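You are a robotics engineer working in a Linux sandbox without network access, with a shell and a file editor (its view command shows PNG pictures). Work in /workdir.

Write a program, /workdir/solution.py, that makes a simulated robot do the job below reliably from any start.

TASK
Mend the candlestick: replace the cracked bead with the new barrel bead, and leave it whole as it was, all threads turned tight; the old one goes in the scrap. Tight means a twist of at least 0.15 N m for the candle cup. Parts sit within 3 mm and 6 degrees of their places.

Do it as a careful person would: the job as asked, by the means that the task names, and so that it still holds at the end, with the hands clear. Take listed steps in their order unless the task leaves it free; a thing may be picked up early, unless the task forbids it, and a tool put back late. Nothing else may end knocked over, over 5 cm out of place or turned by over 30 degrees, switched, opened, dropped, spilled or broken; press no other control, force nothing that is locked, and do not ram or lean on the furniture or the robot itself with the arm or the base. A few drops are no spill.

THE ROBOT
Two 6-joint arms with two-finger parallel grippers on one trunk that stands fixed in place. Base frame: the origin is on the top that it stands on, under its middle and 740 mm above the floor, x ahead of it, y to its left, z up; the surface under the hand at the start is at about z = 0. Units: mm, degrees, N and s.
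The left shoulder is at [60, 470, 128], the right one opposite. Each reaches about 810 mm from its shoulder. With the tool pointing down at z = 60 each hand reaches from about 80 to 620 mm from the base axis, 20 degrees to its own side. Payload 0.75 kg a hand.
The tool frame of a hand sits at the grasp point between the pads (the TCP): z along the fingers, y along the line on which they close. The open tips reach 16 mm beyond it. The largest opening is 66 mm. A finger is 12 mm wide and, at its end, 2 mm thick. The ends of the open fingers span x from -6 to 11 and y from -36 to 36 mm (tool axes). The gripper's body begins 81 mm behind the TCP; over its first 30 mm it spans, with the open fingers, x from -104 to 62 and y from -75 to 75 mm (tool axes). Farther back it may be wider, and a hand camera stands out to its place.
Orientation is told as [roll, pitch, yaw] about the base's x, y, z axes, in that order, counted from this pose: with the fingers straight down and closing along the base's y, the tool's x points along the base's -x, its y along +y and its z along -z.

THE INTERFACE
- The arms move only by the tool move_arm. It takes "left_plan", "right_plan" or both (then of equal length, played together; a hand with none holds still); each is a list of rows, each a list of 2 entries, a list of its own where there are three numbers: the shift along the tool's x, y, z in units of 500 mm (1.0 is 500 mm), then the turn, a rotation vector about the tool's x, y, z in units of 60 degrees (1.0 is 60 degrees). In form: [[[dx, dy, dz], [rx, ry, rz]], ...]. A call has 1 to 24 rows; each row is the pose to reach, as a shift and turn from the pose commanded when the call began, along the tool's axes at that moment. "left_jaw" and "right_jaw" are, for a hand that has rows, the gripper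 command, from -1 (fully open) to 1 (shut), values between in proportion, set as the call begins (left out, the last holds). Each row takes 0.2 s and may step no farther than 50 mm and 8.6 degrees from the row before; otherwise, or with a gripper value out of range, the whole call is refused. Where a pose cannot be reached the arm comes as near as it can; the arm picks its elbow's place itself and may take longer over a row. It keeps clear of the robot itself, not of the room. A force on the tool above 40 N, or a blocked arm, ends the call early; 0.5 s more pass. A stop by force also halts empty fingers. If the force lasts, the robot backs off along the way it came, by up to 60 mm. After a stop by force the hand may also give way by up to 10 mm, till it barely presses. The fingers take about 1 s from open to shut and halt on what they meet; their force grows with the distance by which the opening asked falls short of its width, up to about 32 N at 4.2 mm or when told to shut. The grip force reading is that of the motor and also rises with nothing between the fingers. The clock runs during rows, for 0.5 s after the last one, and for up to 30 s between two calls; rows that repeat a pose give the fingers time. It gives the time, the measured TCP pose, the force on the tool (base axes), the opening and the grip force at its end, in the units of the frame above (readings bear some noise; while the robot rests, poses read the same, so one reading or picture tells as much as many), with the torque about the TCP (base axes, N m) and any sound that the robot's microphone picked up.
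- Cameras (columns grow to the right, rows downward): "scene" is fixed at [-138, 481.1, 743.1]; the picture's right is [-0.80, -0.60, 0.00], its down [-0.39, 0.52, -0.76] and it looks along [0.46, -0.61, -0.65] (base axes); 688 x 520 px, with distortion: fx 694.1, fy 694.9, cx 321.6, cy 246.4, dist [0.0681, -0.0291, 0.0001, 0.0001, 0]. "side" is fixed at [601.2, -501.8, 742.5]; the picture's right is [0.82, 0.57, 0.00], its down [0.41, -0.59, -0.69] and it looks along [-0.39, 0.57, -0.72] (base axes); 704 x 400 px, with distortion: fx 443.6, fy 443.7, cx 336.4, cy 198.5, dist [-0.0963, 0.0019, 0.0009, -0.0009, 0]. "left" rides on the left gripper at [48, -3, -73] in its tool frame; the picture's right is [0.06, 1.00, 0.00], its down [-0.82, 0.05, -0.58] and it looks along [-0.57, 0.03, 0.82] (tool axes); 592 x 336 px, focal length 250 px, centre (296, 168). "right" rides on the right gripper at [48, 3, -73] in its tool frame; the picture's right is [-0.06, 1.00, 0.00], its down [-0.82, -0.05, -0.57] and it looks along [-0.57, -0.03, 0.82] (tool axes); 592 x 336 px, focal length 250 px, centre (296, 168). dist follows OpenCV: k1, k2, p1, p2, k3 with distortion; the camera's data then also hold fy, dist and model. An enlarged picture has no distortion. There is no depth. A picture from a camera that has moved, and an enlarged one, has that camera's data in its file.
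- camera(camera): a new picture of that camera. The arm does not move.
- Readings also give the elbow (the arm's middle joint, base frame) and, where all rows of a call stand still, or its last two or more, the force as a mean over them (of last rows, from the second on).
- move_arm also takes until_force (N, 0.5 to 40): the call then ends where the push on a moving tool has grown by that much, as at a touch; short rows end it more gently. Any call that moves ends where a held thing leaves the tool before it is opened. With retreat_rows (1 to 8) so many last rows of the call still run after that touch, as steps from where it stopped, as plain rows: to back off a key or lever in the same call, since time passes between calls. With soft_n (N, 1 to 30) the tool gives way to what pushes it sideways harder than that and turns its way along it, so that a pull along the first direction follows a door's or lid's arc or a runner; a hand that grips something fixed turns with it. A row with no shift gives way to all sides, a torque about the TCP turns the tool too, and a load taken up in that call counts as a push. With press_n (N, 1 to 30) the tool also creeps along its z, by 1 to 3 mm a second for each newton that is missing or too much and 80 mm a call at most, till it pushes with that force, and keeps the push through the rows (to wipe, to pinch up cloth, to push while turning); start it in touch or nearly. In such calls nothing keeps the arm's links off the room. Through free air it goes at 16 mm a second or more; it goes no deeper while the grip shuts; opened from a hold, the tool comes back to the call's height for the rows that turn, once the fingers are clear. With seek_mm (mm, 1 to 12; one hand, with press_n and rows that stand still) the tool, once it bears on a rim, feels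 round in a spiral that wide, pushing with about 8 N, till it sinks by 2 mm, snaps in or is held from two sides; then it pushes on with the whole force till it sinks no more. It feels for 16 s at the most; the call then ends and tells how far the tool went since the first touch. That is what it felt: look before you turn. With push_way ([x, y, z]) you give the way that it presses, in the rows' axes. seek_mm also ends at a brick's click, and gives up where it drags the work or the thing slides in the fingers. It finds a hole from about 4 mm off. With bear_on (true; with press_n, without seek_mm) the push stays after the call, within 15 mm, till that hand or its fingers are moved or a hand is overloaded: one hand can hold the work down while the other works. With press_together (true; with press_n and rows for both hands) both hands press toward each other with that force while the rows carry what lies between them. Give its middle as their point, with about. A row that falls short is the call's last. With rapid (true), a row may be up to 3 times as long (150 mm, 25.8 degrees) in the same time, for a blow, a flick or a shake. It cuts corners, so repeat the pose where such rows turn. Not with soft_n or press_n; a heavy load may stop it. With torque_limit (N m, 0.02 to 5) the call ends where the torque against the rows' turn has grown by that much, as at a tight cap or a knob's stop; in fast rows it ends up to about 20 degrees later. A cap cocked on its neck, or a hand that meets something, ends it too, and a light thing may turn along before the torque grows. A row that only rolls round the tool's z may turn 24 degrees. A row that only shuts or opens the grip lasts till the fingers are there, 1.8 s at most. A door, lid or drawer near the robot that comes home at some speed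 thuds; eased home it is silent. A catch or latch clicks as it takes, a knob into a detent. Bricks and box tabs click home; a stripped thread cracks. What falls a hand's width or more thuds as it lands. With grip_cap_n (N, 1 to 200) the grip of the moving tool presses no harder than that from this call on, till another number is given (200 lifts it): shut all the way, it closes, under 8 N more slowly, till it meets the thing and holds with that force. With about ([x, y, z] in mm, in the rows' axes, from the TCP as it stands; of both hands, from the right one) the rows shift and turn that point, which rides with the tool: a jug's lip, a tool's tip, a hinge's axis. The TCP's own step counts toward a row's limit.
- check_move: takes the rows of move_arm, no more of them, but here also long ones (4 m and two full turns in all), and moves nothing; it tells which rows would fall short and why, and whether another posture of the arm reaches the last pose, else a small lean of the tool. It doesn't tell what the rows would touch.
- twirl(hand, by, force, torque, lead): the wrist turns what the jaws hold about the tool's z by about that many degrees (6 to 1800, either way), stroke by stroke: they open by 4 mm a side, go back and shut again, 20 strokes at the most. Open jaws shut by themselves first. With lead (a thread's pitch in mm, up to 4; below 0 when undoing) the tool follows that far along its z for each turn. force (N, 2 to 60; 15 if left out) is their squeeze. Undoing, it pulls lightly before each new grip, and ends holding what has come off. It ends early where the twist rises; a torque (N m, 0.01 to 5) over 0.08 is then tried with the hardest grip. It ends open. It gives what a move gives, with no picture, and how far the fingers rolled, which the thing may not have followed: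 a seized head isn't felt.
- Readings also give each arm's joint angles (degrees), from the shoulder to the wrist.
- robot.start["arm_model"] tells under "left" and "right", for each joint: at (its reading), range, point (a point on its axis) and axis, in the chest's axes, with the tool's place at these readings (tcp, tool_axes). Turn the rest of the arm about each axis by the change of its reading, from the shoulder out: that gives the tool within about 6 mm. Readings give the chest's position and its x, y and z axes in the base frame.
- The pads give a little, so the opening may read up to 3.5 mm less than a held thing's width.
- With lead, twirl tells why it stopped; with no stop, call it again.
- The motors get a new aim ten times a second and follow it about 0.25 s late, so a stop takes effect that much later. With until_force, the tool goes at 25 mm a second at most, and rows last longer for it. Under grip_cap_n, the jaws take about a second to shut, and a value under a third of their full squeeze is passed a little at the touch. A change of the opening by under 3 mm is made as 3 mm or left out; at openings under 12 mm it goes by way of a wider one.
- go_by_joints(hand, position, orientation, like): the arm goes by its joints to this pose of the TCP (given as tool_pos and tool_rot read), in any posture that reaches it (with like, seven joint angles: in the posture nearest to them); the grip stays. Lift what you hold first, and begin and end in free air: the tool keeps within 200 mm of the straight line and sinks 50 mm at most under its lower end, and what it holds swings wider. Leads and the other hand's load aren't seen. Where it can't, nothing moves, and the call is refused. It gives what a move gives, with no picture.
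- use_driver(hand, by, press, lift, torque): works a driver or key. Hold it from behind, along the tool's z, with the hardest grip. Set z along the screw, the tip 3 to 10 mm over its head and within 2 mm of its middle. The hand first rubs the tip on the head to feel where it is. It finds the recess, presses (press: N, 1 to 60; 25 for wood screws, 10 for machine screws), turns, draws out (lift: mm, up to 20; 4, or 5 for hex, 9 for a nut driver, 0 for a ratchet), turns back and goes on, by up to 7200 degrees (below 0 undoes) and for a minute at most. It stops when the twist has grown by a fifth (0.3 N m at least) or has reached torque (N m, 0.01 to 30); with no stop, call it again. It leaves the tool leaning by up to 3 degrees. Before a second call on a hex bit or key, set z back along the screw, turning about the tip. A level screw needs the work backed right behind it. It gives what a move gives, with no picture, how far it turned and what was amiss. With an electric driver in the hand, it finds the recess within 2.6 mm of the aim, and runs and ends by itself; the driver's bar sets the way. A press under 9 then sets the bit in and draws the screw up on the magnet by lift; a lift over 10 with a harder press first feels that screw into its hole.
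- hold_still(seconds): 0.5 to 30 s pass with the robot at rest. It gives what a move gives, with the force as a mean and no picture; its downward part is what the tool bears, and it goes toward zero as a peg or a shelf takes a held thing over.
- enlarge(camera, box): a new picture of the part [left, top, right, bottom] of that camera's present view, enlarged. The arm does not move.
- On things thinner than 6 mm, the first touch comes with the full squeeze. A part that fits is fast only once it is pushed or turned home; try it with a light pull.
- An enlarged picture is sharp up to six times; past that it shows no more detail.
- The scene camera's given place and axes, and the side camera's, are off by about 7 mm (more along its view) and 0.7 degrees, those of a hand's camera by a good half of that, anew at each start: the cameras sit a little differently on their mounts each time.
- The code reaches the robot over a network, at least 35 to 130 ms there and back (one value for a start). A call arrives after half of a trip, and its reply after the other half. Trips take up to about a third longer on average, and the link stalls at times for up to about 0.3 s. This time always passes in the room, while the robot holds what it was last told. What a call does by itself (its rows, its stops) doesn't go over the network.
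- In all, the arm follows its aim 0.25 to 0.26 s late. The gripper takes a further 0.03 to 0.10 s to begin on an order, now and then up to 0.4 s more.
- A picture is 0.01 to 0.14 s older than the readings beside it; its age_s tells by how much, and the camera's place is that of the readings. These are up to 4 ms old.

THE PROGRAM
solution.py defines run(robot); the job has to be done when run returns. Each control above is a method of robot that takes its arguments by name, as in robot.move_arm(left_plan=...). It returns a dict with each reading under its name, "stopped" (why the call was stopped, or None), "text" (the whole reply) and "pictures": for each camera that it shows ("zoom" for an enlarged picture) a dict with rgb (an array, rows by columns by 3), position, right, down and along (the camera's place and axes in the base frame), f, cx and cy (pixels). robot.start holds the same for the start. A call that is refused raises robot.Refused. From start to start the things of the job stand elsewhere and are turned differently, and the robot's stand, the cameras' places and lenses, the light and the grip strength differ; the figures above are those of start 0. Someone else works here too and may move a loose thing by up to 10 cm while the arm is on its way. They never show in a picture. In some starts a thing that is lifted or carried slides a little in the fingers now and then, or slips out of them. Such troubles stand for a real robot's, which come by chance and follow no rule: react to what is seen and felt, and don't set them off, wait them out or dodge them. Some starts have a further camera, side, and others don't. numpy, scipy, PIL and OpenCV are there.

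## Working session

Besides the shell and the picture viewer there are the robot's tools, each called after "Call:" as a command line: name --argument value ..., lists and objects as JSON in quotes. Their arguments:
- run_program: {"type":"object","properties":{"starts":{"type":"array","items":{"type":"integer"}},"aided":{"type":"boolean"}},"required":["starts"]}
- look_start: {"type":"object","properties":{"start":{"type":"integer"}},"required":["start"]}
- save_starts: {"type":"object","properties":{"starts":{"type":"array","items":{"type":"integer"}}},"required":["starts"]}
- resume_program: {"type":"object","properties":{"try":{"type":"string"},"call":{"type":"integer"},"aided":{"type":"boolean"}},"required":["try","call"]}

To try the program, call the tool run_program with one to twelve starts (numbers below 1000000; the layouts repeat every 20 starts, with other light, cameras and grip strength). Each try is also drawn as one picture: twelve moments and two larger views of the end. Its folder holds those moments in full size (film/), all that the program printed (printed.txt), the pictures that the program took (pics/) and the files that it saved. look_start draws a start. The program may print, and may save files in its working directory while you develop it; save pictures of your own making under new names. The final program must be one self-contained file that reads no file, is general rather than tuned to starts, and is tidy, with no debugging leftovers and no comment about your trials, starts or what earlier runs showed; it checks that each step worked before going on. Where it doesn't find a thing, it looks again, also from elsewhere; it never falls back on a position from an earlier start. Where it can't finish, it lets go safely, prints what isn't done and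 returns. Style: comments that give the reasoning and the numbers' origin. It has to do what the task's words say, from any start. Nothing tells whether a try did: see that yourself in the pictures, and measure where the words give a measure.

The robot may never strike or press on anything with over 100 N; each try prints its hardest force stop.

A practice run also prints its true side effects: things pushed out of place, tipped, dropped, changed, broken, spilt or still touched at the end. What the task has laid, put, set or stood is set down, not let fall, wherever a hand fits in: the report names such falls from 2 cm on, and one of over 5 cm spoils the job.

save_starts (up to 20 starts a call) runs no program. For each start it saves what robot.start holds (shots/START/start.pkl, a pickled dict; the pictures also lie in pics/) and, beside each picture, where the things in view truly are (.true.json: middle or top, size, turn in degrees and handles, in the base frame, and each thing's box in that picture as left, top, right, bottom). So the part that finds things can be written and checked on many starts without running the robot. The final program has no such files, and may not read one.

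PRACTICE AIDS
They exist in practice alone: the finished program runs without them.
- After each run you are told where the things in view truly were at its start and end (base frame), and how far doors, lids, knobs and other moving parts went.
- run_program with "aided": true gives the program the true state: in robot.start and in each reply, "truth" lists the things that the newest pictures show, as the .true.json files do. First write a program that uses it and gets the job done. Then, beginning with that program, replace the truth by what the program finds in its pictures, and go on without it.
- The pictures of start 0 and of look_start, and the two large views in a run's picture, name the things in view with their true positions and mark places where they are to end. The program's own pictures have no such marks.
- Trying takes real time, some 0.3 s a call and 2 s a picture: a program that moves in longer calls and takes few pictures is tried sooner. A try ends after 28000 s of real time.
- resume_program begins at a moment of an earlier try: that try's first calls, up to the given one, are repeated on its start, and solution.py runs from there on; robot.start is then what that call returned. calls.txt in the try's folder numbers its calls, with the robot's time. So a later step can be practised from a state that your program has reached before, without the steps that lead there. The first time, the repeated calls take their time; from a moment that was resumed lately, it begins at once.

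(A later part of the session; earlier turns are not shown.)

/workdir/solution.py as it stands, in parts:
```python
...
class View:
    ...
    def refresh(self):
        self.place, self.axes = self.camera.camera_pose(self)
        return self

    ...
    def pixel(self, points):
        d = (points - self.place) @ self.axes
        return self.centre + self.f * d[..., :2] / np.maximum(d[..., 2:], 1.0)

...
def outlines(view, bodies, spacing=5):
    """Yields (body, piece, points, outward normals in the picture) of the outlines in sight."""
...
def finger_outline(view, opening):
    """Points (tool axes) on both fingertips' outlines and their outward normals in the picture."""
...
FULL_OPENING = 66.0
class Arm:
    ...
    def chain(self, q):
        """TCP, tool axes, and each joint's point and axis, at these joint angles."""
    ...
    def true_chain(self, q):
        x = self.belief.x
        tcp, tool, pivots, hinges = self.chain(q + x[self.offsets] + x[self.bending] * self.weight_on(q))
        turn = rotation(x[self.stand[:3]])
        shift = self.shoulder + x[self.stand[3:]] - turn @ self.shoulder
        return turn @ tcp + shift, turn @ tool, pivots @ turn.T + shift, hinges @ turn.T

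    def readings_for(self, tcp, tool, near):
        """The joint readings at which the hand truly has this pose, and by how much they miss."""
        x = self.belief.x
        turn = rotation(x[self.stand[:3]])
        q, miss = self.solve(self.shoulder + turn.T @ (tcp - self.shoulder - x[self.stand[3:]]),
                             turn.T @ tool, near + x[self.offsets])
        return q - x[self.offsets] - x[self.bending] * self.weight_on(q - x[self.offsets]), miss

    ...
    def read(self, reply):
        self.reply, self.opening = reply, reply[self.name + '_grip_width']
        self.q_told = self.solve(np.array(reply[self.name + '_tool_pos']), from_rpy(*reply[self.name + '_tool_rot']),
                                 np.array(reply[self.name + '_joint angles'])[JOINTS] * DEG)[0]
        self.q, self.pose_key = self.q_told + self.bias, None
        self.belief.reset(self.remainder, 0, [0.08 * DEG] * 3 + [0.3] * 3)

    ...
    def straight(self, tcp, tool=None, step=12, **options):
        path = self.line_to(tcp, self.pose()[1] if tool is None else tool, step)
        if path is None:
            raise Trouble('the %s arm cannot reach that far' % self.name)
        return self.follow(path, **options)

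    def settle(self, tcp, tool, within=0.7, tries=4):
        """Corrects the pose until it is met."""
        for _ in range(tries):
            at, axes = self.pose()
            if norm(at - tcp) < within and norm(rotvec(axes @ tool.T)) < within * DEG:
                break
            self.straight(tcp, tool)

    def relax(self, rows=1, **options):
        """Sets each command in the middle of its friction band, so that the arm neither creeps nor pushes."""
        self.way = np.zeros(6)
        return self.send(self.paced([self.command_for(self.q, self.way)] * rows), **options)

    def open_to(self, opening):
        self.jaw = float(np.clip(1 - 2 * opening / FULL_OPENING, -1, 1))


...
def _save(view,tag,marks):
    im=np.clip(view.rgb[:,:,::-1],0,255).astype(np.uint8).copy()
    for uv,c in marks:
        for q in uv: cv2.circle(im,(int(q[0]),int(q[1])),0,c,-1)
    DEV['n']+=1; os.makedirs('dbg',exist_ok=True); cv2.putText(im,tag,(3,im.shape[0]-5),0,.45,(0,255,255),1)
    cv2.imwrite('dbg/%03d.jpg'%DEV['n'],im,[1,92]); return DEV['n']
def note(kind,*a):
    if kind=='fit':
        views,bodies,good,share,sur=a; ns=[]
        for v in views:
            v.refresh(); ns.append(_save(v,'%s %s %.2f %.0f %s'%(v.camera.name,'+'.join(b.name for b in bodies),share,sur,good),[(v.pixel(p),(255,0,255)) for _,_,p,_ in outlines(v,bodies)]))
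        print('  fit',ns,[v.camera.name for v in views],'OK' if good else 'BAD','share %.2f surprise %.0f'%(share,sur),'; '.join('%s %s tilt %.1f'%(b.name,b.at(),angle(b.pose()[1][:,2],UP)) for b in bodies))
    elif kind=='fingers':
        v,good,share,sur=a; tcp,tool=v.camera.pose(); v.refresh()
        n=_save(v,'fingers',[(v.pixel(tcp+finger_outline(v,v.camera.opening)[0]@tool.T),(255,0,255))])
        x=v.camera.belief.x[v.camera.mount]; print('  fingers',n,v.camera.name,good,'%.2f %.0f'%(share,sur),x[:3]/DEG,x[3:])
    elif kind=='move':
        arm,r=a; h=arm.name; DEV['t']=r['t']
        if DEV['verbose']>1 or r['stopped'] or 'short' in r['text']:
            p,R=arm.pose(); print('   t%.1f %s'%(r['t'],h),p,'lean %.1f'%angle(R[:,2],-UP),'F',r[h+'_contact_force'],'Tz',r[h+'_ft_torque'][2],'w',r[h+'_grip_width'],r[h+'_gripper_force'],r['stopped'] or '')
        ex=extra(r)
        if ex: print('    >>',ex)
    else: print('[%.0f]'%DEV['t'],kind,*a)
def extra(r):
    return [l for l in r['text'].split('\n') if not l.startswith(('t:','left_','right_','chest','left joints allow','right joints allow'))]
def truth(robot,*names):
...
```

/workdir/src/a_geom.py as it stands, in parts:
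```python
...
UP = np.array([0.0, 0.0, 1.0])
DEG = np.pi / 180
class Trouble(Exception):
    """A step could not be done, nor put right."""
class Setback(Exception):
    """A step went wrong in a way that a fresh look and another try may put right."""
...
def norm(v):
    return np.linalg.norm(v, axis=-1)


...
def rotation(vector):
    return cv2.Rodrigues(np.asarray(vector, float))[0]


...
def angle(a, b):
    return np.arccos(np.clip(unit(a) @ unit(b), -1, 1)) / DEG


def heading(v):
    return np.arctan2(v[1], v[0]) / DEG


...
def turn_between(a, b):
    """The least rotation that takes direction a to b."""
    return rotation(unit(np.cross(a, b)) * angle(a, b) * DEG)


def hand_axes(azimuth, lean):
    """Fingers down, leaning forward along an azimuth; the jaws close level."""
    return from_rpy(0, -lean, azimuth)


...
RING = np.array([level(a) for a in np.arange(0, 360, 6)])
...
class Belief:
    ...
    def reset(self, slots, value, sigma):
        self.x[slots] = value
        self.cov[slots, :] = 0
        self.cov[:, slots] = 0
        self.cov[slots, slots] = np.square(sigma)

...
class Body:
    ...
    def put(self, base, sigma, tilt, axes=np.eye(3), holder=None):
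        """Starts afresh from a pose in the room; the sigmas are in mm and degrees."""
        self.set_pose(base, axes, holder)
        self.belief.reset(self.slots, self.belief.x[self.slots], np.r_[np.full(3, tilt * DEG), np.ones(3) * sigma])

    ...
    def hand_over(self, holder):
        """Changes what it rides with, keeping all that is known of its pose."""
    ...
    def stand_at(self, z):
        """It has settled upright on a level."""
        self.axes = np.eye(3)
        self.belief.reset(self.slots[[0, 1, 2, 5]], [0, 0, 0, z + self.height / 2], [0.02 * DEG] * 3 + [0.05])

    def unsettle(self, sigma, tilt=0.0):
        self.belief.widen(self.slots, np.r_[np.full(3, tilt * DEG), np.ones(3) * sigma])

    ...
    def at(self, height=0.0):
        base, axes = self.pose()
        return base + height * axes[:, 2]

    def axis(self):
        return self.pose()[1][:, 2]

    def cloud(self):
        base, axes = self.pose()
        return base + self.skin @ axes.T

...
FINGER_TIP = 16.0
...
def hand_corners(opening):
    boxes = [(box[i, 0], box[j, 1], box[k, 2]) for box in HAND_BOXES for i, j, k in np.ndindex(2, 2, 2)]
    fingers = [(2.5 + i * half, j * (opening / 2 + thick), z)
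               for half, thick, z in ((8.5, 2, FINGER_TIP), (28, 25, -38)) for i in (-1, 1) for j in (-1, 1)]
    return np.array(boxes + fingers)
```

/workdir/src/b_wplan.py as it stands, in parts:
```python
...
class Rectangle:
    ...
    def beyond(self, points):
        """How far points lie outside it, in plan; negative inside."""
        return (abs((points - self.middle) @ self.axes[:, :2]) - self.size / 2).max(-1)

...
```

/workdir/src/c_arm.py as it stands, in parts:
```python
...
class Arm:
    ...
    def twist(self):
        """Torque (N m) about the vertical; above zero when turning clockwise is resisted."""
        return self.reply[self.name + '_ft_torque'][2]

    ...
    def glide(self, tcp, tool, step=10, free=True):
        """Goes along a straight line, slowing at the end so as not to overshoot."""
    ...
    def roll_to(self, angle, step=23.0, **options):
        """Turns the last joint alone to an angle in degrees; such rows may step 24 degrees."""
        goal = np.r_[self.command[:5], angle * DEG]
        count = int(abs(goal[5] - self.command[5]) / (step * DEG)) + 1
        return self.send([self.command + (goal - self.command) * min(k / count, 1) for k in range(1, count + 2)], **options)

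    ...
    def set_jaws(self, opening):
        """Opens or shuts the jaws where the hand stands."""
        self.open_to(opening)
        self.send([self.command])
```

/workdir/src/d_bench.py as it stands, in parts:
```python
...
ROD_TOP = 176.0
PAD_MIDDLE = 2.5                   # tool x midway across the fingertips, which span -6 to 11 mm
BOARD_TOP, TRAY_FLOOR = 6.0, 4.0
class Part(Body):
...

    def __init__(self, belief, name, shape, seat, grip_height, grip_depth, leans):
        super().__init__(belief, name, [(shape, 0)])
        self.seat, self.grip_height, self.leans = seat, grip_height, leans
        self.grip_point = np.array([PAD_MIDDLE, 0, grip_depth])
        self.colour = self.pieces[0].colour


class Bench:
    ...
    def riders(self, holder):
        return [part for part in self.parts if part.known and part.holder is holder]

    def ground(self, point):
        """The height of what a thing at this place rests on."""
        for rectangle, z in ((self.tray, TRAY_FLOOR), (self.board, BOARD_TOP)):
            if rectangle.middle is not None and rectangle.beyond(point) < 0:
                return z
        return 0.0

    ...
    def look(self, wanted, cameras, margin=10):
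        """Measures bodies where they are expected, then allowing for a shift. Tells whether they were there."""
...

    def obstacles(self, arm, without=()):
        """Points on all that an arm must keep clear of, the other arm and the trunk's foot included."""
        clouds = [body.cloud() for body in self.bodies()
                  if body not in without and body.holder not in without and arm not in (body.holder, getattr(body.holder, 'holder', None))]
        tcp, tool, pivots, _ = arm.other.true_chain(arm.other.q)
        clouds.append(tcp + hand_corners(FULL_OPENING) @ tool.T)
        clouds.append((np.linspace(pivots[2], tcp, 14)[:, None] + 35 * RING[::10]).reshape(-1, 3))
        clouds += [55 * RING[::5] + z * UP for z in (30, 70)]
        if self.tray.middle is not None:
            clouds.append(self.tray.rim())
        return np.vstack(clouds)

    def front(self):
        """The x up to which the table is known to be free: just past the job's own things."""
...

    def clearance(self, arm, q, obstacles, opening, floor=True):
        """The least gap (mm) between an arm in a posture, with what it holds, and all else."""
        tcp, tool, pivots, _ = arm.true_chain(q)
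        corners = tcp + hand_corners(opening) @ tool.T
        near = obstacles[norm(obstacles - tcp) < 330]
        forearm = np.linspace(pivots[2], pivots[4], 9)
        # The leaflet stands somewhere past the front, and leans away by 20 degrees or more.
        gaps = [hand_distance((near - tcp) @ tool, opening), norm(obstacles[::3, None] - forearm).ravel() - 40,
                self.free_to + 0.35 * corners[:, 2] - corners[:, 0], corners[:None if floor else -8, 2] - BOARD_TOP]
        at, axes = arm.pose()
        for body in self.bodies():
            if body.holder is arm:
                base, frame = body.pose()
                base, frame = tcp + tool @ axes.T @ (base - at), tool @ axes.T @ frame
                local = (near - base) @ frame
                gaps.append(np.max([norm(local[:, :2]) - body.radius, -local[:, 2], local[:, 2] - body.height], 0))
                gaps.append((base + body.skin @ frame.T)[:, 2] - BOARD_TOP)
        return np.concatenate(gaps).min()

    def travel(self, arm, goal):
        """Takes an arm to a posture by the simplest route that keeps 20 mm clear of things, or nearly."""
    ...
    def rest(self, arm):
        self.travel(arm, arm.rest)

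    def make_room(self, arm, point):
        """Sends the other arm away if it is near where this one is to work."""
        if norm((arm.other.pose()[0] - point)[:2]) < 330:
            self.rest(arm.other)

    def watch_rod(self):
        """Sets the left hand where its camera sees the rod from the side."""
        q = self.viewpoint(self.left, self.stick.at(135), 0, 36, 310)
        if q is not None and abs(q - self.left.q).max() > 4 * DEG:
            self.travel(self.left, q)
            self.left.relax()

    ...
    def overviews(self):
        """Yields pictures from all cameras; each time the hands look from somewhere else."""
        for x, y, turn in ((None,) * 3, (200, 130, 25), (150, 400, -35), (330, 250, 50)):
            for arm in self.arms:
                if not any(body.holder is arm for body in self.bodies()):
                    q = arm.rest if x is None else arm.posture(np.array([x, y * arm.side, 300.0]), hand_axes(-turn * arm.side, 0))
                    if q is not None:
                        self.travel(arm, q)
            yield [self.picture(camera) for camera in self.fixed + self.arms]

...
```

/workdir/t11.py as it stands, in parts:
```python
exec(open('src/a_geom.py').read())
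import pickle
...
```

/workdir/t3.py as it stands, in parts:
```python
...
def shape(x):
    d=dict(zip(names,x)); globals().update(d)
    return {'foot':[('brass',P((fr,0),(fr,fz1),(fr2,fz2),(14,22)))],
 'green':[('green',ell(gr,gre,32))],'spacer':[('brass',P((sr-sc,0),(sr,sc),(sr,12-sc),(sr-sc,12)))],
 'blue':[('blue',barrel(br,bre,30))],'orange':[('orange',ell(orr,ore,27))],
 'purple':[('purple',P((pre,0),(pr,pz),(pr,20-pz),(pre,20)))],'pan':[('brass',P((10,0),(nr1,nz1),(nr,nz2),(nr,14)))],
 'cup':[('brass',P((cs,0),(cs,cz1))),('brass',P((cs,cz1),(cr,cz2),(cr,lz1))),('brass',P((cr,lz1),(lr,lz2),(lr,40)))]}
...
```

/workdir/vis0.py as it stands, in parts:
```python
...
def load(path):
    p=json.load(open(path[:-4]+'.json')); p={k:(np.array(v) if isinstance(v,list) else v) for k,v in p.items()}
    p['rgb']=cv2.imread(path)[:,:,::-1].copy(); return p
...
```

```bash
cd /workdir && python3 - <<'EOF'
def sub(path,old,new,count=1):
    s=open(path).read(); assert old in s,(path,old); open(path,'w').write(s.replace(old,new,count))
b='src/d_bench.py'
sub(b,'''    def obstacles(self, arm, without=()):
        """Points on all that an arm must keep clear of, the other arm and the trunk's foot included."""
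        clouds = [body.cloud() for body in self.bodies()
                  if body not in without and body.holder not in without and arm not in (body.holder, getattr(body.holder, 'holder', None))]
        tcp, tool, pivots, _ = arm.other.true_chain(arm.other.q)
        clouds.append(tcp + hand_corners(FULL_OPENING) @ tool.T)
        clouds.append((np.linspace(pivots[2], tcp, 14)[:, None] + 35 * RING[::10]).reshape(-1, 3))
        clouds += [55 * RING[::5] + z * UP for z in (30, 70)]
        if self.tray.middle is not None:
            clouds.append(self.tray.rim())
        return np.vstack(clouds)
''','''    def obstacles(self, arm, without=()):
        """Points on all that an arm must keep clear of, the other arm and the trunk's foot included."""
        without = [arm, *self.riders(arm), *without]
        clouds = [body.cloud() for body in self.bodies() if body not in without and body.holder not in without]
        clouds += [55 * RING[::5] + z * UP for z in (30, 70)]
        if arm.other not in without:
            tcp, tool, pivots, _ = arm.other.true_chain(arm.other.q)
            clouds.append(tcp + hand_corners(FULL_OPENING) @ tool.T)
            clouds.append((np.linspace([pivots[2], pivots[4]], [pivots[4], tcp], 7)[:, :, None] + 35 * RING[::10]).reshape(-1, 3))
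        if self.tray.middle is not None:
            clouds.append(self.tray.rim())
        return np.vstack(clouds)
''')
sub(b,"return [part for part in self.parts if part.known and part.holder is holder]","return [body for body in self.bodies() if body.holder is holder]")
sub(b,'''    def clearance(self, arm, q, obstacles, opening, floor=True):
        """The least gap (mm) between an arm in a posture, with what it holds, and all else."""''','''    def clearance(self, arm, q, obstacles, opening, at_work=False):
        """The least gap (mm) between an arm in a posture, with what it holds, and all else.

        At work, the fingertips and what they hold are meant to be down on the table.
        """''')
sub(b,"corners[:None if floor else -8, 2] - BOARD_TOP]","corners[:-4 if at_work else None, 2] - BOARD_TOP]")
sub(b,'''        for body in self.bodies():
            if body.holder is arm:
                base, frame = body.pose()
                base, frame = tcp + tool @ axes.T @ (base - at), tool @ axes.T @ frame
                local = (near - base) @ frame
                gaps.append(np.max([norm(local[:, :2]) - body.radius, -local[:, 2], local[:, 2] - body.height], 0))
                gaps.append((base + body.skin @ frame.T)[:, 2] - BOARD_TOP)
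''','''        for body in [] if at_work else self.riders(arm):
            base, frame = body.pose()
            base, frame = tcp + tool @ axes.T @ (base - at), tool @ axes.T @ frame
            local = (near - base) @ frame
            gaps.append(np.max([norm(local[:, :2]) - body.radius, -local[:, 2], local[:, 2] - body.height], 0))
            gaps.append((base + body.skin @ frame.T)[:, 2] - BOARD_TOP)
''')
sub(b,"if not any(body.holder is arm for body in self.bodies()):","if not self.riders(arm):")
sub(b,'''    def __init__(self, belief, name, shape, seat, grip_height, grip_depth, leans):
        super().__init__(belief, name, [(shape, 0)])
        self.seat, self.grip_height, self.leans = seat, grip_height, leans
''','''    def __init__(self, belief, name, shape, seat, grip_height, grip_depth, leans):
        super().__init__(belief, name, [(shape, 0)])
        self.seat, self.grip_height, self.leans, self.width = seat, grip_height, leans, 2 * self.radius
''')
sub('src/a_geom.py',"((8.5, 2, FINGER_TIP), (28, 25, -38))","((28, 25, -38), (8.5, 2, FINGER_TIP))")
EOF
cat > src/e_job.py <<'EOF'


# ---------------------------------------------------------------- the job

HOVER = 42.0           # how far back along the fingers a hand looks before it takes a part
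THREAD_LENGTH = 4.0    # the cup rises by this much, 1 mm a turn, before it comes free
STROKE = 160.0         # the wrist rolls this far either way; its stops are at 175 degrees
TIGHT = 0.25           # N m: the 0.15 asked for, and over twice the torque reading's scatter of 0.04
EASY_REACH = 486.0     # farther from the shoulder, a hand can't stand straight over the cup


class Job(Bench):

    # -- planning

    def grip_pose(self, part, base, azimuth, lean):
        tool = hand_axes(azimuth, lean)
        return base + part.grip_height * UP - tool @ part.grip_point, tool

    def pose_for(self, arm, part, base, azimuth):
        """The hand's pose at which the part that it holds stands upright at a place."""
        tcp, tool = arm.pose()
        turn = turn_between(part.axis(), UP)
        turn = rotation(UP * DEG * (azimuth - heading(np.cross(turn @ tool[:, 1], UP)))) @ turn
        return base + turn @ (tcp - part.at()), turn @ tool

    def approach(self, arm, part, base, lean, on_rod=False):
        """The azimuth from which a hand can take or leave a part at a place; None if there is none."""
        obstacles = self.obstacles(arm, [part, arm.other] + [self.stick] * on_rod)
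        bearing, best = heading(base - arm.shoulder), (4, None)
        for turn in (0, 20, -20, 40, -40, 60, -60, 90, -90):
            tcp, tool = self.grip_pose(part, base, bearing + turn, lean)
            above = (ROD_TOP + 20 - base[2] if on_rod else 35) * UP
            back = (HOVER if lean else 25) * tool[:, 2]
            gaps = []
            for point in (tcp + above, tcp, tcp - back):
                q = arm.posture(point, tool)
                gaps.append(-1 if q is None else self.clearance(arm, q, obstacles, part.width + 20, at_work=True))
                if gaps[-1] <= best[0]:
                    break
            best = max(best, (min(gaps), bearing + turn), key=lambda option: option[0])
            if best[0] > 11:
                break
        return best[1]

    def free_spots(self, body, gap):
        """Places on the board or the bare table where a body would stand this far from all else."""
        bare = self.bare > 0.5
        for other in self.bodies():
            bare |= norm((PLAN - other.at())[..., :2]) < other.radius + 25
        spots = PLAN[::3, ::3].reshape(-1, 3).copy()
        room = cv2.distanceTransform(bare.astype(np.uint8), cv2.DIST_L2, 3)[::3, ::3].ravel() * CELL
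        on_board = self.board.beyond(spots) < -body.radius - 14
        free = on_board | ((self.board.beyond(spots) > body.radius + 14) & (room > body.radius + 8))
        free &= (self.tray.beyond(spots) > body.radius + gap) & (spots[:, 0] > 150) & (spots[:, 0] < self.free_to - 50)
        for other in self.bodies():
            if other is not body and other.holder is None:
                free &= norm((spots - other.at())[:, :2]) > body.radius + other.radius + gap * (2 if other is self.stick else 1)
        spots[on_board, 2] = BOARD_TOP
        return spots[free]

    def spot_for(self, part, hands):
        """The handiest free place that each of some (arm, lean) can work at."""
        spots = self.free_spots(part, 36)
        cost = sum((norm((spots - arm.shoulder)[:, :2]) - 400) ** 2 for arm, _ in hands) / 100
        cost += 0.3 * norm(spots - self.stick.at()) - 150 * (spots[:, 2] > 0) * (len(hands) == 1)
        for spot in spots[np.argsort(cost)[:160:2]]:
            if all(self.approach(arm, part, spot, lean) is not None for arm, lean in hands):
                return spot
        return None

    def plan(self, part, goal):
        """The arm, its lean and the place for a part's next trip. Only the right arm works at the rod."""
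        on_rod = part.holder is self.stick
        takers = [(arm, lean) for arm in ([self.right] if on_rod else [self.right, self.left]) for lean in part.leans
                  if self.approach(arm, part, part.at(), lean, on_rod) is not None]
        for arm, lean in takers:
            if goal is self.board:
                place = self.spot_for(part, [(arm, lean)])
            else:
                place = self.stick.at(part.seat) if goal is self.stick else self.tray.middle + TRAY_FLOOR * UP
                if (goal is self.stick and arm is self.left) or self.approach(arm, part, place, lean, goal is self.stick) is None:
                    continue
            if place is not None:
                return arm, lean, (None if goal is self.stick else place)
        # No hand reaches both ends, so the part is passed on by way of the table.
        for arm, lean in takers:
            for hands in ([(arm, lean), (arm.other, part.leans[0])], [(arm, lean), (arm.other, part.leans[-1])]):
                place = self.spot_for(part, hands)
                if place is not None:
                    return arm, lean, place
        raise Trouble('no hand can bring the %s to the %s' % (part.name, goal.name))

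    # -- handling

    def look_at_rod(self, parts):
        """Measures the stick and some parts from two sides; one side will do if the other fails."""
        self.stick.unsettle([0.4, 0.4, 0])
        return self.look([self.stick] + parts, self.arms) or self.look([self.stick] + parts, [self.right])

    def shut_on(self, arm, part):
        """Shuts the jaws and checks by their opening that they have the part; the pads give up to 3.5 mm."""
        arm.set_jaws(0)
        if not part.width - 5.5 < arm.opening < part.width + 2:
            arm.set_jaws(part.width + 20)
            arm.shift(-HOVER * arm.pose()[1][:, 2])
            raise Setback('the jaws did not close on the %s' % part.name)

    def take_hold(self, arm, part):
        self.shut_on(arm, part)
        part.hand_over(arm)
        self.belief.reset(part.slots[4:5], 0, [0.2])      # the jaws centre it between them
        part.unsettle([0.3, 0, 0.3], 1)

    def reach_for(self, arm, part, lean):
        """Brings the open jaws round a part, looking at it from close by on the way."""
        on_rod = part.holder is self.stick
        for _ in range(4):
            expected = part.at()
            azimuth = self.approach(arm, part, expected, lean, on_rod)
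            if azimuth is None:
                raise Setback('the %s is out of reach' % part.name)
            tcp, tool = self.grip_pose(part, expected, azimuth, lean)
            arm.open_to(part.width + 20)
            self.travel(arm, arm.posture(tcp - (HOVER if lean else 25) * tool[:, 2], tool))
            part.unsettle([0.5, 0.5, 0.2 * on_rod])
            if on_rod:
                self.stick.unsettle([0.5, 0.5, 0])
            if not self.look([self.stick, part] if on_rod else [part], [arm]):
                raise Setback('the %s is not where it was' % part.name)
            if norm(part.at() - expected) < 7:
                break
        tcp, tool = self.grip_pose(part, part.at(), azimuth, lean)
        arm.settle(tcp - 9 * tool[:, 2], tool, 1.6)
        arm.settle(tcp, tool, 1.3)
        note('reached', part.name, arm.pose()[0] - tcp)
        return azimuth

    def lift(self, arm, part, azimuth, off_rod):
        base = self.stick.at(ROD_TOP + 18) if off_rod else part.at() + 35 * UP
        arm.glide(*self.pose_for(arm, part, base, azimuth), step=8, free=False)

    def let_go(self, arm, part, holder):
        """Opens the jaws and draws the hand back along its fingers."""
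        arm.set_jaws(part.width + 16)
        part.hand_over(holder)
        part.unsettle(0.7, 1)
        if holder is None:
            part.stand_at(self.ground(part.at()))
        if part is not self.cup or holder is None:
            arm.shift(-HOVER * arm.pose()[1][:, 2], step=8)

    def check_held(self, arm, part):
        """Measures a part in the hand, since it may have slid."""
        part.unsettle([1, 0.05, 1], 1)
        if not self.look([part], [arm]):
            raise Setback('the %s is not seen in the hand' % part.name)

    def set_down(self, arm, part, lean, place):
        azimuth = self.approach(arm, part, place, lean)
        if azimuth is None:
            raise Setback('no room to set the %s down' % part.name)
        self.travel(arm, self.posture(arm, *self.pose_for(arm, part, place + 32 * UP, azimuth)))
        self.check_held(arm, part)
        arm.glide(*self.pose_for(arm, part, place + 6 * UP, azimuth))
        # Aiming a little too deep makes sure that it touches; the soft arm then presses with 1 or 2 N.
        arm.glide(*self.pose_for(arm, part, place - 1.5 * UP, azimuth), step=3, free=False)
        note('down', part.name, part.at() - place)
        self.let_go(arm, part, None)
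        if not self.look([part], [arm]):
            raise Setback('the %s does not stand where it was set' % part.name)

    def posture(self, arm, tcp, tool):
        q = arm.posture(tcp, tool)
        if q is None:
            raise Setback('the %s arm cannot reach that far' % arm.name)
        return q

    def offset_on_rod(self, part):
        """How far a part's bore is off the rod, and its height on the stick."""
        offset = part.at() - self.stick.at()
        return norm(offset[:2]), offset[2]

    def put_on_rod(self, arm, part, lean):
        seat = part.seat + THREAD_LENGTH * (part is self.cup)
        azimuth = self.approach(arm, part, self.stick.at(seat), lean, on_rod=True)
        if azimuth is None:
            raise Setback('the rod is out of reach')

        def pose(height):
            return self.pose_for(arm, part, self.stick.at(height), azimuth)

        self.travel(arm, self.posture(arm, *pose(ROD_TOP + 19)))
        entry = max(seat - 1.5, ROD_TOP - 9)
        for _ in range(5):
            part.unsettle([1, 0.05, 1], 1)
            if not self.look_at_rod([part]):
                raise Setback('the %s and the rod are not both seen' % part.name)
            # The bores' chamfers catch the rod's tip from about 2.5 mm off.
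            arm.settle(*pose(ROD_TOP + 5), 0.8, tries=4)
            note('aimed', part.name, part.at() - self.stick.at())
            arm.glide(*pose(entry), step=3, free=False)
            part.unsettle([0.7, 0.05, 1], 1)
            seen = self.look_at_rod([part])
            off, height = self.offset_on_rod(part)
            note('entered', part.name, seen, part.at() - self.stick.at(), angle(part.axis(), UP))
            if seen and off < 3 and height < max(seat + 1.8, entry + 4):
                break
            arm.shift((ROD_TOP + 19 - height) * UP, step=6)
        else:
            raise Setback('the %s would not go on the rod' % part.name)
        if entry > seat:
            if entry > seat + 12:
                arm.glide(*pose(seat + 6), step=7, free=False)
            arm.glide(*pose(seat - 1.5), step=3, free=False)
        note('seated', part.name, part.at() - self.stick.at(seat))
        self.let_go(arm, part, self.stick)
        part.put(self.stick.at(seat), [1, 1, 1.2], 1, holder=self.stick)
        seen = self.look_at_rod([part])
        off, height = self.offset_on_rod(part)
        note('left', part.name, seen, part.at() - self.stick.at(seat))
        if not seen or off > 3 or abs(height - seat) > 2:
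            raise Setback('the %s does not sit on its seat' % part.name)

    def carry(self, part, goal):
        """One trip of a part: to its goal, or to where the other hand can take it."""
        arm, lean, place = self.plan(part, goal)
        note('plan', part.name, arm.name, lean, place)
        on_rod = part.holder is self.stick
        for point in [part.at()] * (not on_rod) + [place] * (place is not None):
            self.make_room(arm, point)
        azimuth = self.reach_for(arm, part, lean)
        self.take_hold(arm, part)
        self.lift(arm, part, azimuth, on_rod)
        if place is None:
            self.watch_rod()
            self.put_on_rod(arm, part, lean)
        else:
            self.set_down(arm, part, lean, place)

    def arrived(self, part, goal):
        if goal is self.stick:
            return part.holder is self.stick
        return part.holder is None and (goal is self.board or self.tray.beyond(part.at(part.height / 2)) < 0)

    def bring(self, part, goal):
        while not self.arrived(part, goal):
            self.carry(part, goal)

    # -- the thread

    def regrip_cup(self, roll, press):
        """Rolls the open hand to the start of a stroke, measures the cup, and grips it pressing by some mm."""
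        arm, cup = self.right, self.cup
        arm.set_jaws(cup.width + 14)
        arm.roll_to(roll)
        cup.unsettle([0.2, 0.2, 0.8], 0.3)
        self.stick.unsettle([0.5, 0.5, 0])
        if not (self.look([self.stick, cup], [self.left]) or self.look([self.stick, cup], [arm])):
            raise Setback('the cup is not seen on the stick')
        tcp, tool = self.stick.at(self.offset_on_rod(cup)[1] + cup.grip_height), arm.pose()[1]
        note('stroke', cup.at() - self.stick.at(), self.stick.at(), arm.pose()[0] - tcp, angle(tool[:, 2], -UP))
        if norm((arm.pose()[0] - tcp) * [1, 1, 0.4]) > 1.2 or angle(tool[:, 2], -UP) > 1:
            arm.settle(tcp, turn_between(tool[:, 2], -UP) @ tool, 1)
        arm.relax()
        self.shut_on(arm, cup)
        tcp, tool = arm.true_chain(arm.q)[:2]
        arm.relax(arm.readings_for(tcp - press * UP, tool, arm.q)[0])
        return self.offset_on_rod(cup)[1]

    def unscrew(self):
        """Turns the cup until it rises no more. Pressing a little keeps the heavy foot from turning along."""
        arm, heights = self.right, []
        self.watch_rod()
        self.reach_for(arm, self.cup, 0)
        arm.relax()
        while len(heights) < 14:
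            heights.append(self.regrip_cup(STROKE, 1 if heights else 3))
            arm.roll_to(-STROKE)
            note('twist', arm.twist())
            if len(heights) > 2 and heights[-2] - heights[0] > THREAD_LENGTH - 0.8:
                break
        else:
            raise Setback('the cup does not come loose')
        arm.set_jaws(self.cup.width + 14)
        arm.roll_to(0)

    def screw_tight(self):
        """Screws the cup down in whole strokes, and at the seat in small steps until the twist is there."""
        arm, running, twists = self.right, [], []
        self.regrip_cup(-STROKE, 2.5)
        for _ in range(60):
            if arm.q[5] > (STROKE - 9) * DEG:
                self.regrip_cup(-STROKE, 4 if twists else 2.5)
            # What the wrist reads while the cup still runs freely is its own friction.
            friction = np.median(running[:3] or [0.15])
            if twists:
                arm.roll_to(arm.command[5] / DEG + 8, step=3)
            elif arm.roll_to(STROKE, torque_limit=0.12) and arm.twist() < friction + 0.15:
                running.append(arm.twist())
                note('running', running[-1])
                continue
            twists.append(arm.twist() - friction)
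            note('twist', arm.q[5] / DEG, twists[-1])
            if len(twists) > 2 and np.mean(twists[-3:]) > TIGHT:
                break
            if len(twists) > 2 and np.mean(twists[-3:]) < 0.05:
                twists = []
        else:
            raise Setback('the cup does not get tight')
        arm.relax()
        arm.set_jaws(self.cup.width + 16)
        arm.roll_to(0)
        arm.shift(25 * UP)

    # -- the whole stick

    def move_stick(self, place):
        """Carries the stick by its tight cup, just clear of the table."""
        arm, cup, stick = self.right, self.cup, self.stick
        self.rest(self.left)
        far = max(place, stick.at(), key=lambda point: norm(point - arm.shoulder))
        lean = next((lean for lean in (12, 20, 27, 34, 40) if self.approach(arm, cup, far + cup.seat * UP, lean, True) is not None), None)
        if lean is None:
            raise Trouble('the candlestick is out of reach')
        cup.grip_point[0] = PAD_MIDDLE
        azimuth = self.reach_for(arm, cup, lean)
        cup.grip_point[0] = 0
        self.shut_on(arm, cup)
        stick.hand_over(arm)
        tcp, tool = arm.pose()
        shift = place - stick.at()
        for point in (tcp + 20 * UP, tcp + shift + 20 * UP, tcp + shift + 6 * UP, tcp + shift - UP):
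            arm.glide(point, tool, step=6, free=False)
            note('carry', arm.pose()[0] - point, arm.reply['right_contact_force'])
        arm.set_jaws(cup.width + 20)
        stick.hand_over(None)
        stick.unsettle([3, 3, 0])
        stick.stand_at(self.ground(stick.at()))
        arm.shift(-HOVER * tool[:, 2])
        if not self.look([stick], [arm]):
            raise Setback('the candlestick does not stand where it was set')

    def draw_stick_near(self):
        stick, shoulder = self.stick, self.right.shoulder
        if norm((stick.at() - shoulder)[:2]) < EASY_REACH:
            return
        if self.home is None:
            self.home = stick.at()
        spots = self.free_spots(stick, 20)
        spots = spots[norm((spots - shoulder)[:, :2]) < EASY_REACH - 20]
        obstacles = self.obstacles(self.right, [stick, self.left])[:, :2]
        for spot in spots[np.argsort(norm(spots - stick.at()))]:
            if norm(np.linspace(stick.at(), spot, 12)[1:, None, :2] - obstacles).min() > stick.radius + 4:
                return self.move_stick(spot)
        raise Trouble('there is no room to draw the candlestick nearer')

    def put_stick_back(self):
        if self.home is not None:
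            for _ in range(3):
                if norm(self.stick.at() - self.home) > 2.5:
                    self.move_stick(self.home)

    def finish(self):
        for arm in self.arms:
            self.rest(arm)

    def steps(self):
        self.home = getattr(self, 'home', None)
        return ([('survey', self.survey, ()), ('near', self.draw_stick_near, ()), ('unscrew', self.unscrew, ())]
                + [('off ' + part.name, self.bring, (part, self.board)) for part in [self.cup] + self.upper_parts]
                + [('scrap', self.bring, (self.old_bead, self.tray))]
                + [('on ' + part.name, self.bring, (part, self.stick)) for part in [self.new_bead] + self.upper_parts[::-1] + [self.cup]]
                + [('screw', self.screw_tight, ()), ('back', self.put_stick_back, ()), ('finish', self.finish, ())])
EOF
cat > src/dev.py <<'EOF'


# ======== development only
import os, time, pickle, sys, traceback
np.set_printoptions(precision=1,suppress=True,linewidth=220,floatmode='fixed')
DEV=dict(n=0,verbose=1,t=0,calls=0,truth=None)
def _save(view,tag,marks):
    im=np.clip(view.rgb[:,:,::-1],0,255).astype(np.uint8).copy()
    for uv,c in marks:
        for q in uv: cv2.circle(im,(int(q[0]),int(q[1])),0,c,-1)
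    DEV['n']+=1; os.makedirs('dbg',exist_ok=True); cv2.putText(im,tag,(3,im.shape[0]-5),0,.45,(0,255,255),1)
    cv2.imwrite('dbg/%03d.jpg'%DEV['n'],im,[1,90]); return DEV['n']
def log(*a):
    with open('log.txt','a') as f: print('[%d %.0f]'%(DEV['calls'],DEV['t']),*[('%.2f'%x if isinstance(x,float) else x) for x in a],file=f)
def note(kind,*a):
    if kind=='fit':
        views,wanted,bodies,arms,good,met,sur=a; ns=[]
        sh=' '.join('%d/%d'%tuple(m) for m in met.values())
        for v in views:
            v.refresh(); ns.append(_save(v,'%s %s %s %.0f %s'%(v.camera.name,'+'.join(b.name for b in wanted),sh,sur,good),[(v.pixel(p),(255,0,255)) for _,_,p,_ in outlines(v,bodies,arms)]))
        log('  fit',ns,''.join(v.camera.name[0] for v in views),'ok' if good else 'BAD',sh,'s%.0f'%sur,'; '.join('%s %s %.1f'%(b.name[-5:],b.at(),angle(b.axis(),UP)) for b in wanted))
    elif kind=='fingers':
        v,good,share,sur=a; tcp,tool=v.camera.pose(); v.refresh()
        n=_save(v,'fingers',[(v.pixel(tcp+finger_outline(v,v.camera.opening)[0]@tool.T),(255,0,255))])
        x=v.camera.belief.x[v.camera.mount]; log('  fingers',n,v.camera.name,good,'%.2f %.0f'%(share,sur),x[:3]/DEG,x[3:])
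    elif kind=='move':
        arm,r=a; h=arm.name; DEV['t']=r['t']; p,R=arm.pose()
        log('    mv',h[0],p,'lean %.1f'%angle(R[:,2],-UP),'F',r[h+'_contact_force'],'Tz',r[h+'_ft_torque'][2],'w',r[h+'_grip_width'],'lag',(arm.q-arm.command)/DEG,extra(r) or '')
    elif kind=='reread':
        arm,q=a; d=arm.chain(q)[0]-arm.chain(arm.q)[0]; log('    rr',arm.name[0],d)
    else: log(kind,*a)
def extra(r):
    return [l for l in r['text'].split('\n') if not l.startswith(('t:','left_','right_','chest','left joints allow','right joints allow'))]
class Counted:
    def __init__(s,r): s._r=r
    def __getstate__(s): return {}
    def __getattr__(s,k):
        if k.startswith('_'): raise AttributeError(k)
        f=getattr(s._r,k)
        if k in ('start','Refused'): return f
        def g(**o):
            DEV['calls']+=1
            try: r=f(**o)
            except s._r.Refused as e: log('REFUSED',k,e); raise
            if r.get('truth'):
                DEV['truth']=r['truth']
                if DEV.get('show'): log('      truth',[(t['name'][-9:],*t['centre'],t['tilt']) for t in r['truth'] if 'centre' in t and any(n in t['name'] for n in DEV['show'])])
            return r
        return g
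class _P(pickle.Pickler):
    def persistent_id(s,o): return o.__name__ if isinstance(o,type) and globals().get(o.__name__) is o else None
class _U(pickle.Unpickler):
    def persistent_load(s,n): return globals()[n]
def dump(job,k):
    os.makedirs('ck',exist_ok=True); _P(open('ck/%d.pkl'%DEV['calls'],'wb')).dump((job,k,dict(DEV)))
def run(robot):
    if RESUME:
        job,first,d=_U(open('/workdir/runs/%s/ck/%d.pkl'%RESUME,'rb')).load(); job.robot._r=robot; DEV.update(d); DEV['n']=0
    else: job,first=Job(Counted(robot)),0
    for k,(name,f,args) in enumerate(job.steps()):
        if k<first: continue
        log('=====',name); dump(job,k)
        try: f(*args)
        except Exception as e:
            log(traceback.format_exc()); print('FAILED at',name,repr(e)); return
        if name==STOP: break
    print('done',DEV['t'],time.process_time())
EOF
cat > mk.sh <<'EOF'
#!/bin/bash
# ./mk.sh [RUN CALL] [STOP]
cd /workdir; cat src/[a-e]_*.py src/dev.py > solution.py
if [ -n "$2" ]; then echo "RESUME=('$1',$2)" >> solution.py; else echo "RESUME=None" >> solution.py; fi
echo "STOP='$STOP'" >> solution.py
python3 -m py_compile solution.py
EOF
./mk.sh
```

```text
(no output)
```

Call:
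run_program --starts '[9]'

```text
start 9: the program ran to its end; ended at 197 s after 124 calls; force stops 0; side effects: none; picture: runs/014_start9/film.png
truly, at the start (base frame, mm): green ball bead middle [305.0, -90.0, 46.0], turned -90.0 degrees; brass spacer middle [305.0, -90.0, 68.0], turned -90.0 degrees; barrel bead middle [202.0, 162.0, 15.0], turned 70.0 degrees; brass spacer middle [305.0, -90.0, 110.0], turned -90.0 degrees; orange ball bead middle [305.0, -90.0, 129.0], turned -90.0 degrees; purple cone bead middle [305.0, -90.0, 153.0], turned -90.0 degrees; drip pan middle [305.0, -90.0, 170.0], turned -90.0 degrees; candle cup middle [305.0, -90.0, 188.0], turned -90.0 degrees; cracked bead middle [305.0, -90.0, 89.0], turned -90.0 degrees; scrap top [365.0, 110.0, 4.0], turned -90.0 degrees; candlestick foot middle [305.0, -90.0, 88.0], turned -90.0 degrees; scrap tray middle [365.0, 110.0, 11.0], turned -90.0 degrees; leaflet middle [552.0, -106.0, 133.0], turned -87.0 degrees; bead board middle [300.0, -305.0, 3.0], turned -90.0 degrees
truly, at the end (base frame, mm): green ball bead middle [305.0, -90.0, 46.0], turned -90.0 degrees; brass spacer middle [305.0, -90.0, 68.0], turned -90.0 degrees; barrel bead middle [202.0, 162.0, 15.0], turned 70.0 degrees; brass spacer middle [305.0, -90.0, 110.0], turned -90.0 degrees; orange ball bead middle [305.0, -90.0, 130.0], turned -90.0 degrees; purple cone bead middle [305.0, -90.0, 153.0], turned -90.0 degrees; drip pan middle [378.0, -322.0, 13.0], turned -122.0 degrees; candle cup middle [376.0, -236.0, 26.0], turned 15.0 degrees; cracked bead middle [305.0, -90.0, 89.0], turned -90.0 degrees; scrap top [365.0, 110.0, 4.0], turned -90.0 degrees; candlestick foot middle [305.0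, -90.0, 88.0], turned -90.0 degrees; scrap tray middle [365.0, 110.0, 11.0], turned -90.0 degrees; leaflet middle [552.0, -106.0, 133.0], turned -87.0 degrees; bead board middle [300.0, -305.0, 3.0], turned -90.0 degrees; square stone middle [253.0, 452.0, 13.0], turned -101.0 degrees
FAILED at off purple bead KeyError('steel')
```

```bash
cd /workdir && grep -v "    rr\|    mv" runs/014_start9/log.txt | cut -c1-200; sed -n 1,12p runs/014_start9/log.txt | cut -c1-220
```

```text
[0 0] ===== survey
[3 2]   fit [1] s ok 238/333 s7 stick [307.6 -82.6   0.0] 0.0
[3 2] route left 0 77.90 [np.float64(87.4), np.float64(257.1)]
[4 6] route right 0 47.00 [np.float64(76.5), np.float64(89.3)]
[6 9]   fingers 2 right True 0.72 1 [ 0.1  0.0 -0.2] [ 1.2 -0.8  3.5]
[7 9]   fit [3] r ok 152/205 s4 stick [307.0 -92.3  -0.0] 0.0
[7 9] route right 0 45.00 [np.float64(86.3), np.float64(73.5)]
[9 14]   fit [4] r ok 188/236 s6 stick [302.4 -94.3   0.0] 0.0
[9 14] route right 0 32.60 [np.float64(72.5), np.float64(65.3)]
[11 17]   fit [5] r ok 175/210 s6 stick [304.2 -92.5  -0.0] 0.0
[11 17] route right 0 19.30 [np.float64(68.9), np.float64(65.1)]
[14 25]   fit [6] r ok 174/211 s2 stick [303.5 -92.8  -0.0] 0.0
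[14 25] route right 0 31.70 [np.float64(64.4), np.float64(73.5)]
[16 28]   fit [7] r ok 178/248 s5 stick [303.5 -93.5  -0.0] 0.0
[16 28] route right 0 52.80 [np.float64(73.0), np.float64(146.5)]
[17 33] route left 0 86.40 [np.float64(256.6), np.float64(106.4)]
[19 36]   fingers 8 left True 0.69 1 [-0.0  0.0  0.1] [ 3.3 -1.4 -5.5]
[20 36]   fit [9] l ok 159/199 s1 stick [302.3 -91.6  -0.0] 0.0
[20 36] route left 0 59.40 [np.float64(106.5), np.float64(92.3)]
[22 40]   fit [10] l ok 160/212 s2 stick [301.5 -90.6  -0.0] 0.0
[22 40] route left 0 37.90 [np.float64(92.5), np.float64(93.2)]
[25 47]   fit [11] l ok 173/203 s3 stick [302.9 -91.7  -0.0] 0.0
[25 47] route left 0 77.90 [np.float64(92.0), np.float64(258.8)]
[30 52]   fit [12, 13] ss ok 124/191 s3 stick [304.0 -91.0  -0.0] 0.0
[30 52] rectangle [240.0 200.0] [ 300.0 -308.0    0.0] 0.9513836
[30 52] rectangle [110.0  90.0] [364.0 104.0   0.0] 0.826759
[31 52]   fit [14] l ok 55/82 s0  bead [200.9 161.4  -0.0] 0.0
[31 52] ===== near
[31 52] ===== unscrew
[31 52] route left 0 92.70 [np.float64(243.9), np.float64(117.8)]
[33 58] route right 1 -0.30 [np.float64(149.2), np.float64(17.1)]
[36 62]   fit [15] r ok 188/242 41/61 s15 stick [304.2 -91.7   0.0] 0.0; e cup [304.2 -92.1 168.3] 0.1
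[38 66] reached candle cup [-0.0 -0.1 -1.9]
[42 70]   fit [16] l ok 175/199 8/15 s5 stick [304.5 -91.9  -0.0] 0.0; e cup [304.5 -92.1 167.0] 0.1
[42 70] stroke [  0.0  -0.2 167.0] [304.5 -91.9  -0.0] [-0.2 -0.2 -0.1] 0.23
[46 76] twist -0.12
[49 81]   fit [17] l ok 179/202 10/15 s1 stick [304.4 -91.9  -0.0] 0.0; e cup [304.6 -91.9 167.3] 0.1
[49 81] stroke [  0.2  -0.1 167.3] [304.4 -91.9  -0.0] [-0.6  0.4 -0.2] 0.08
[53 87] twist -0.07
[56 92]   fit [18] l ok 176/204 9/17 s1 stick [304.4 -92.0   0.0] 0.0; e cup [304.8 -92.0 167.7] 0.1
[56 92] stroke [  0.4   0.0 167.7] [304.4 -92.0   0.0] [0.1 1.5 0.7] 0.47
[63 102] twist -0.08
[66 107]   fit [19] l ok 171/202 8/17 s3 stick [304.3 -92.0   0.0] 0.0; e cup [304.6 -92.0 169.0] 0.2
[66 107] stroke [  0.3  -0.0 169.0] [304.3 -92.0   0.0] [0.6 1.4 1.1] 0.57
[71 115] twist -0.09
[74 119]   fit [20] l ok 177/204 10/19 s3 stick [304.3 -91.9   0.0] 0.0; e cup [304.7 -91.9 170.3] 0.1
[74 119] stroke [  0.4  -0.0 170.3] [304.3 -91.9   0.0] [-0.5  0.8 -0.6] 0.31
[78 126] twist -0.05
[81 130]   fit [21] l ok 178/204 11/19 s0 stick [304.2 -91.9   0.0] 0.0; e cup [304.6 -91.9 170.5] 0.2
[81 130] stroke [  0.4  -0.0 170.5] [304.2 -91.9   0.0] [-0.0  1.6 -0.1] 0.60
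[87 139] twist -0.06
[89 142] ===== off candle cup
[89 142] plan candle cup right 0 [ 372.0 -240.0    6.0]
[89 142] route right 0 0.10 [np.float64(9.4), np.float64(9.9)]
[91 144]   fit [22] r ok 190/246 45/61 s8 stick [304.2 -91.5   0.0] 0.0; e cup [304.6 -90.9 170.9] 0.0
[93 147] reached candle cup [ 0.1 -0.6 -0.2]
[95 150] route right 1 2.50 [np.float64(14.2), np.float64(27.8)]
[98 156]   fit [23] r BAD 22/111 s8 e cup [ 373.4 -237.8   39.9] 1.4
[98 156]   fit [24] r ok 63/99 s13 e cup [ 371.9 -240.5   23.4] 1.7
[100 160] down candle cup [1.9 0.9 0.8]
[103 163]   fit [25] r ok 87/129 s5 e cup [ 373.2 -238.8    6.0] 0.0
[103 163] ===== off drip pan
[103 163] plan drip pan right 15 [ 372.0 -324.0    6.0]
[103 163] route right 2 5.50 [np.float64(35.6), np.float64(25.5)]
[107 170]   fit [26] r ok 219/306 110/141 s5 stick [303.7 -92.1  -0.0] 0.0; p pan [303.7 -92.2 162.9] 0.1
[109 174] reached drip pan [ 0.5 -0.1 -0.4]
[111 178] route right 2 7.50 [np.float64(19.5), np.float64(29.3)]
[115 184]   fit [27] r ok 140/162 s0 p pan [ 372.7 -323.8   38.0] 0.4
[117 187] down drip pan [1.4 0.4 1.0]
[120 191]   fit [28] r ok 130/153 s5 p pan [ 373.1 -323.2    6.0] 0.0
[120 191] ===== off purple bead
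[120 191] plan purple bead right 15 [ 300.0 -240.0    6.0]
[120 191] route right 2 5.50 [np.float64(23.7), np.float64(25.5)]
[124 197] Traceback (most recent call last):
  File "solution.py", line 1645, in run
    try: f(*args)
         ~^^^^^^^
  File "solution.py", line 1456, in bring
    self.carry(part, goal)
    ~~~~~~~~~~^^^^^^^^^^^^
  File "solution.py", line 1440, in carry
    azimuth = self.reach_for(arm, part, lean)
  File "solution.py", line 1337, in reach_for
    if not self.look([self.stick, part] if on_rod else [part], [arm]):
           ~~~~~~~~~^^^^^^^^^^^^^^^^^^^^^^^^^^^^^^^^^^^^^^^^^^^^^^^^^
  File "solution.py", line 1002, in look
    if self.fit(views, wanted):
       ~~~~~~~~^^^^^^^^^^^^^^^
  File "solution.py", line 997, in fit
    return fit(self.belief, views, wanted, self.bodies(), self.arms, **limits)
  File "solution.py", line 502, in fit
    cov, surprise = adjust(belief, measure, np.r_[np.geomspace(doubt + 1.5, 1.5, 3 + int(doubt / 2)), 1.2, 1.2])
                    ~~~~~~^^^^^^^^^^^^^^^^^^^^^^^^^^^^^^^^^^^^^^^^^^^^^^^^^^^^^^^^^^^^^^^^^^^^^^^^^^^^^^^^^^^^^^
  File "solution.py", line 417, in adjust
    rows, offsets, noise = measure(reach)
                           ~~~~~~~^^^^^^^
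  File "solution.py", line 493, in measure
    offset, good = find_edges(view, points, normals, piece.colour, int(max(3, reach * px.mean())))
                   ~~~~~~~~~~^^^^^^^^^^^^^^^^^^^^^^^^^^^^^^^^^^^^^^^^^^^^^^^^^^^^^^^^^^^^^^^^^^^^^
  File "solution.py", line 396, in find_edges
    inside = -np.log(rgb.mean(2) + 8) * 1.5 if colour == 'dark' else likeness(rgb, colour)
                                                                     ~~~~~~~~^^^^^^^^^^^^^
  File "solution.py", line 269, in likeness
    middle, width, least = COLOURS[colour]
                           ~~~~~~~^^^^^^^^
KeyError: 'steel'

[0 0] ===== survey
[1 1]     mv l [281.3  69.1 300.2] lean 1.0 F [2.8, -5.3, 4.6] Tz 0.06 w 66.00 lag [-0.0  0.9  0.7  0.0 -0.4 -0.0] 
[2 2]     mv r [ 308.8 -171.5  302.2] lean 1.3 F [-2.5, -3.6, -3.2] Tz 0.02 w 66.00 lag [-0.0  0.8  0.5  0.0  0.2 -0.0] 
[3 2]   fit [1] s ok 238/333 s7 stick [307.6 -82.6   0.0] 0.0
[3 2] route left 0 77.90 [np.float64(87.4), np.float64(257.1)]
[4 6]     mv l [190.5 299.9 280.8] lean 5.2 F [1.2, -3.7, 3.5] Tz 0.06 w 66.00 lag [0.3 0.7 0.1 0.1 0.2 0.3] 
[4 6] route right 0 47.00 [np.float64(76.5), np.float64(89.3)]
[5 9]     mv r [ 235.3 -184.4  282.2] lean 0.1 F [2.8, 5.5, 3.1] Tz -0.05 w 66.00 lag [-0.5  1.2  0.1  0.1  0.3 -0.1] 
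[6 9]     rr r [-0.4  0.3 -0.0]
[6 9]   fingers 2 right True 0.72 1 [ 0.1  0.0 -0.2] [ 1.2 -0.8  3.5]
[7 9]     rr r [-0.0  0.0 -0.0]
[7 9]   fit [3] r ok 152/205 s4 stick [307.0 -92.3  -0.0] 0.0
```

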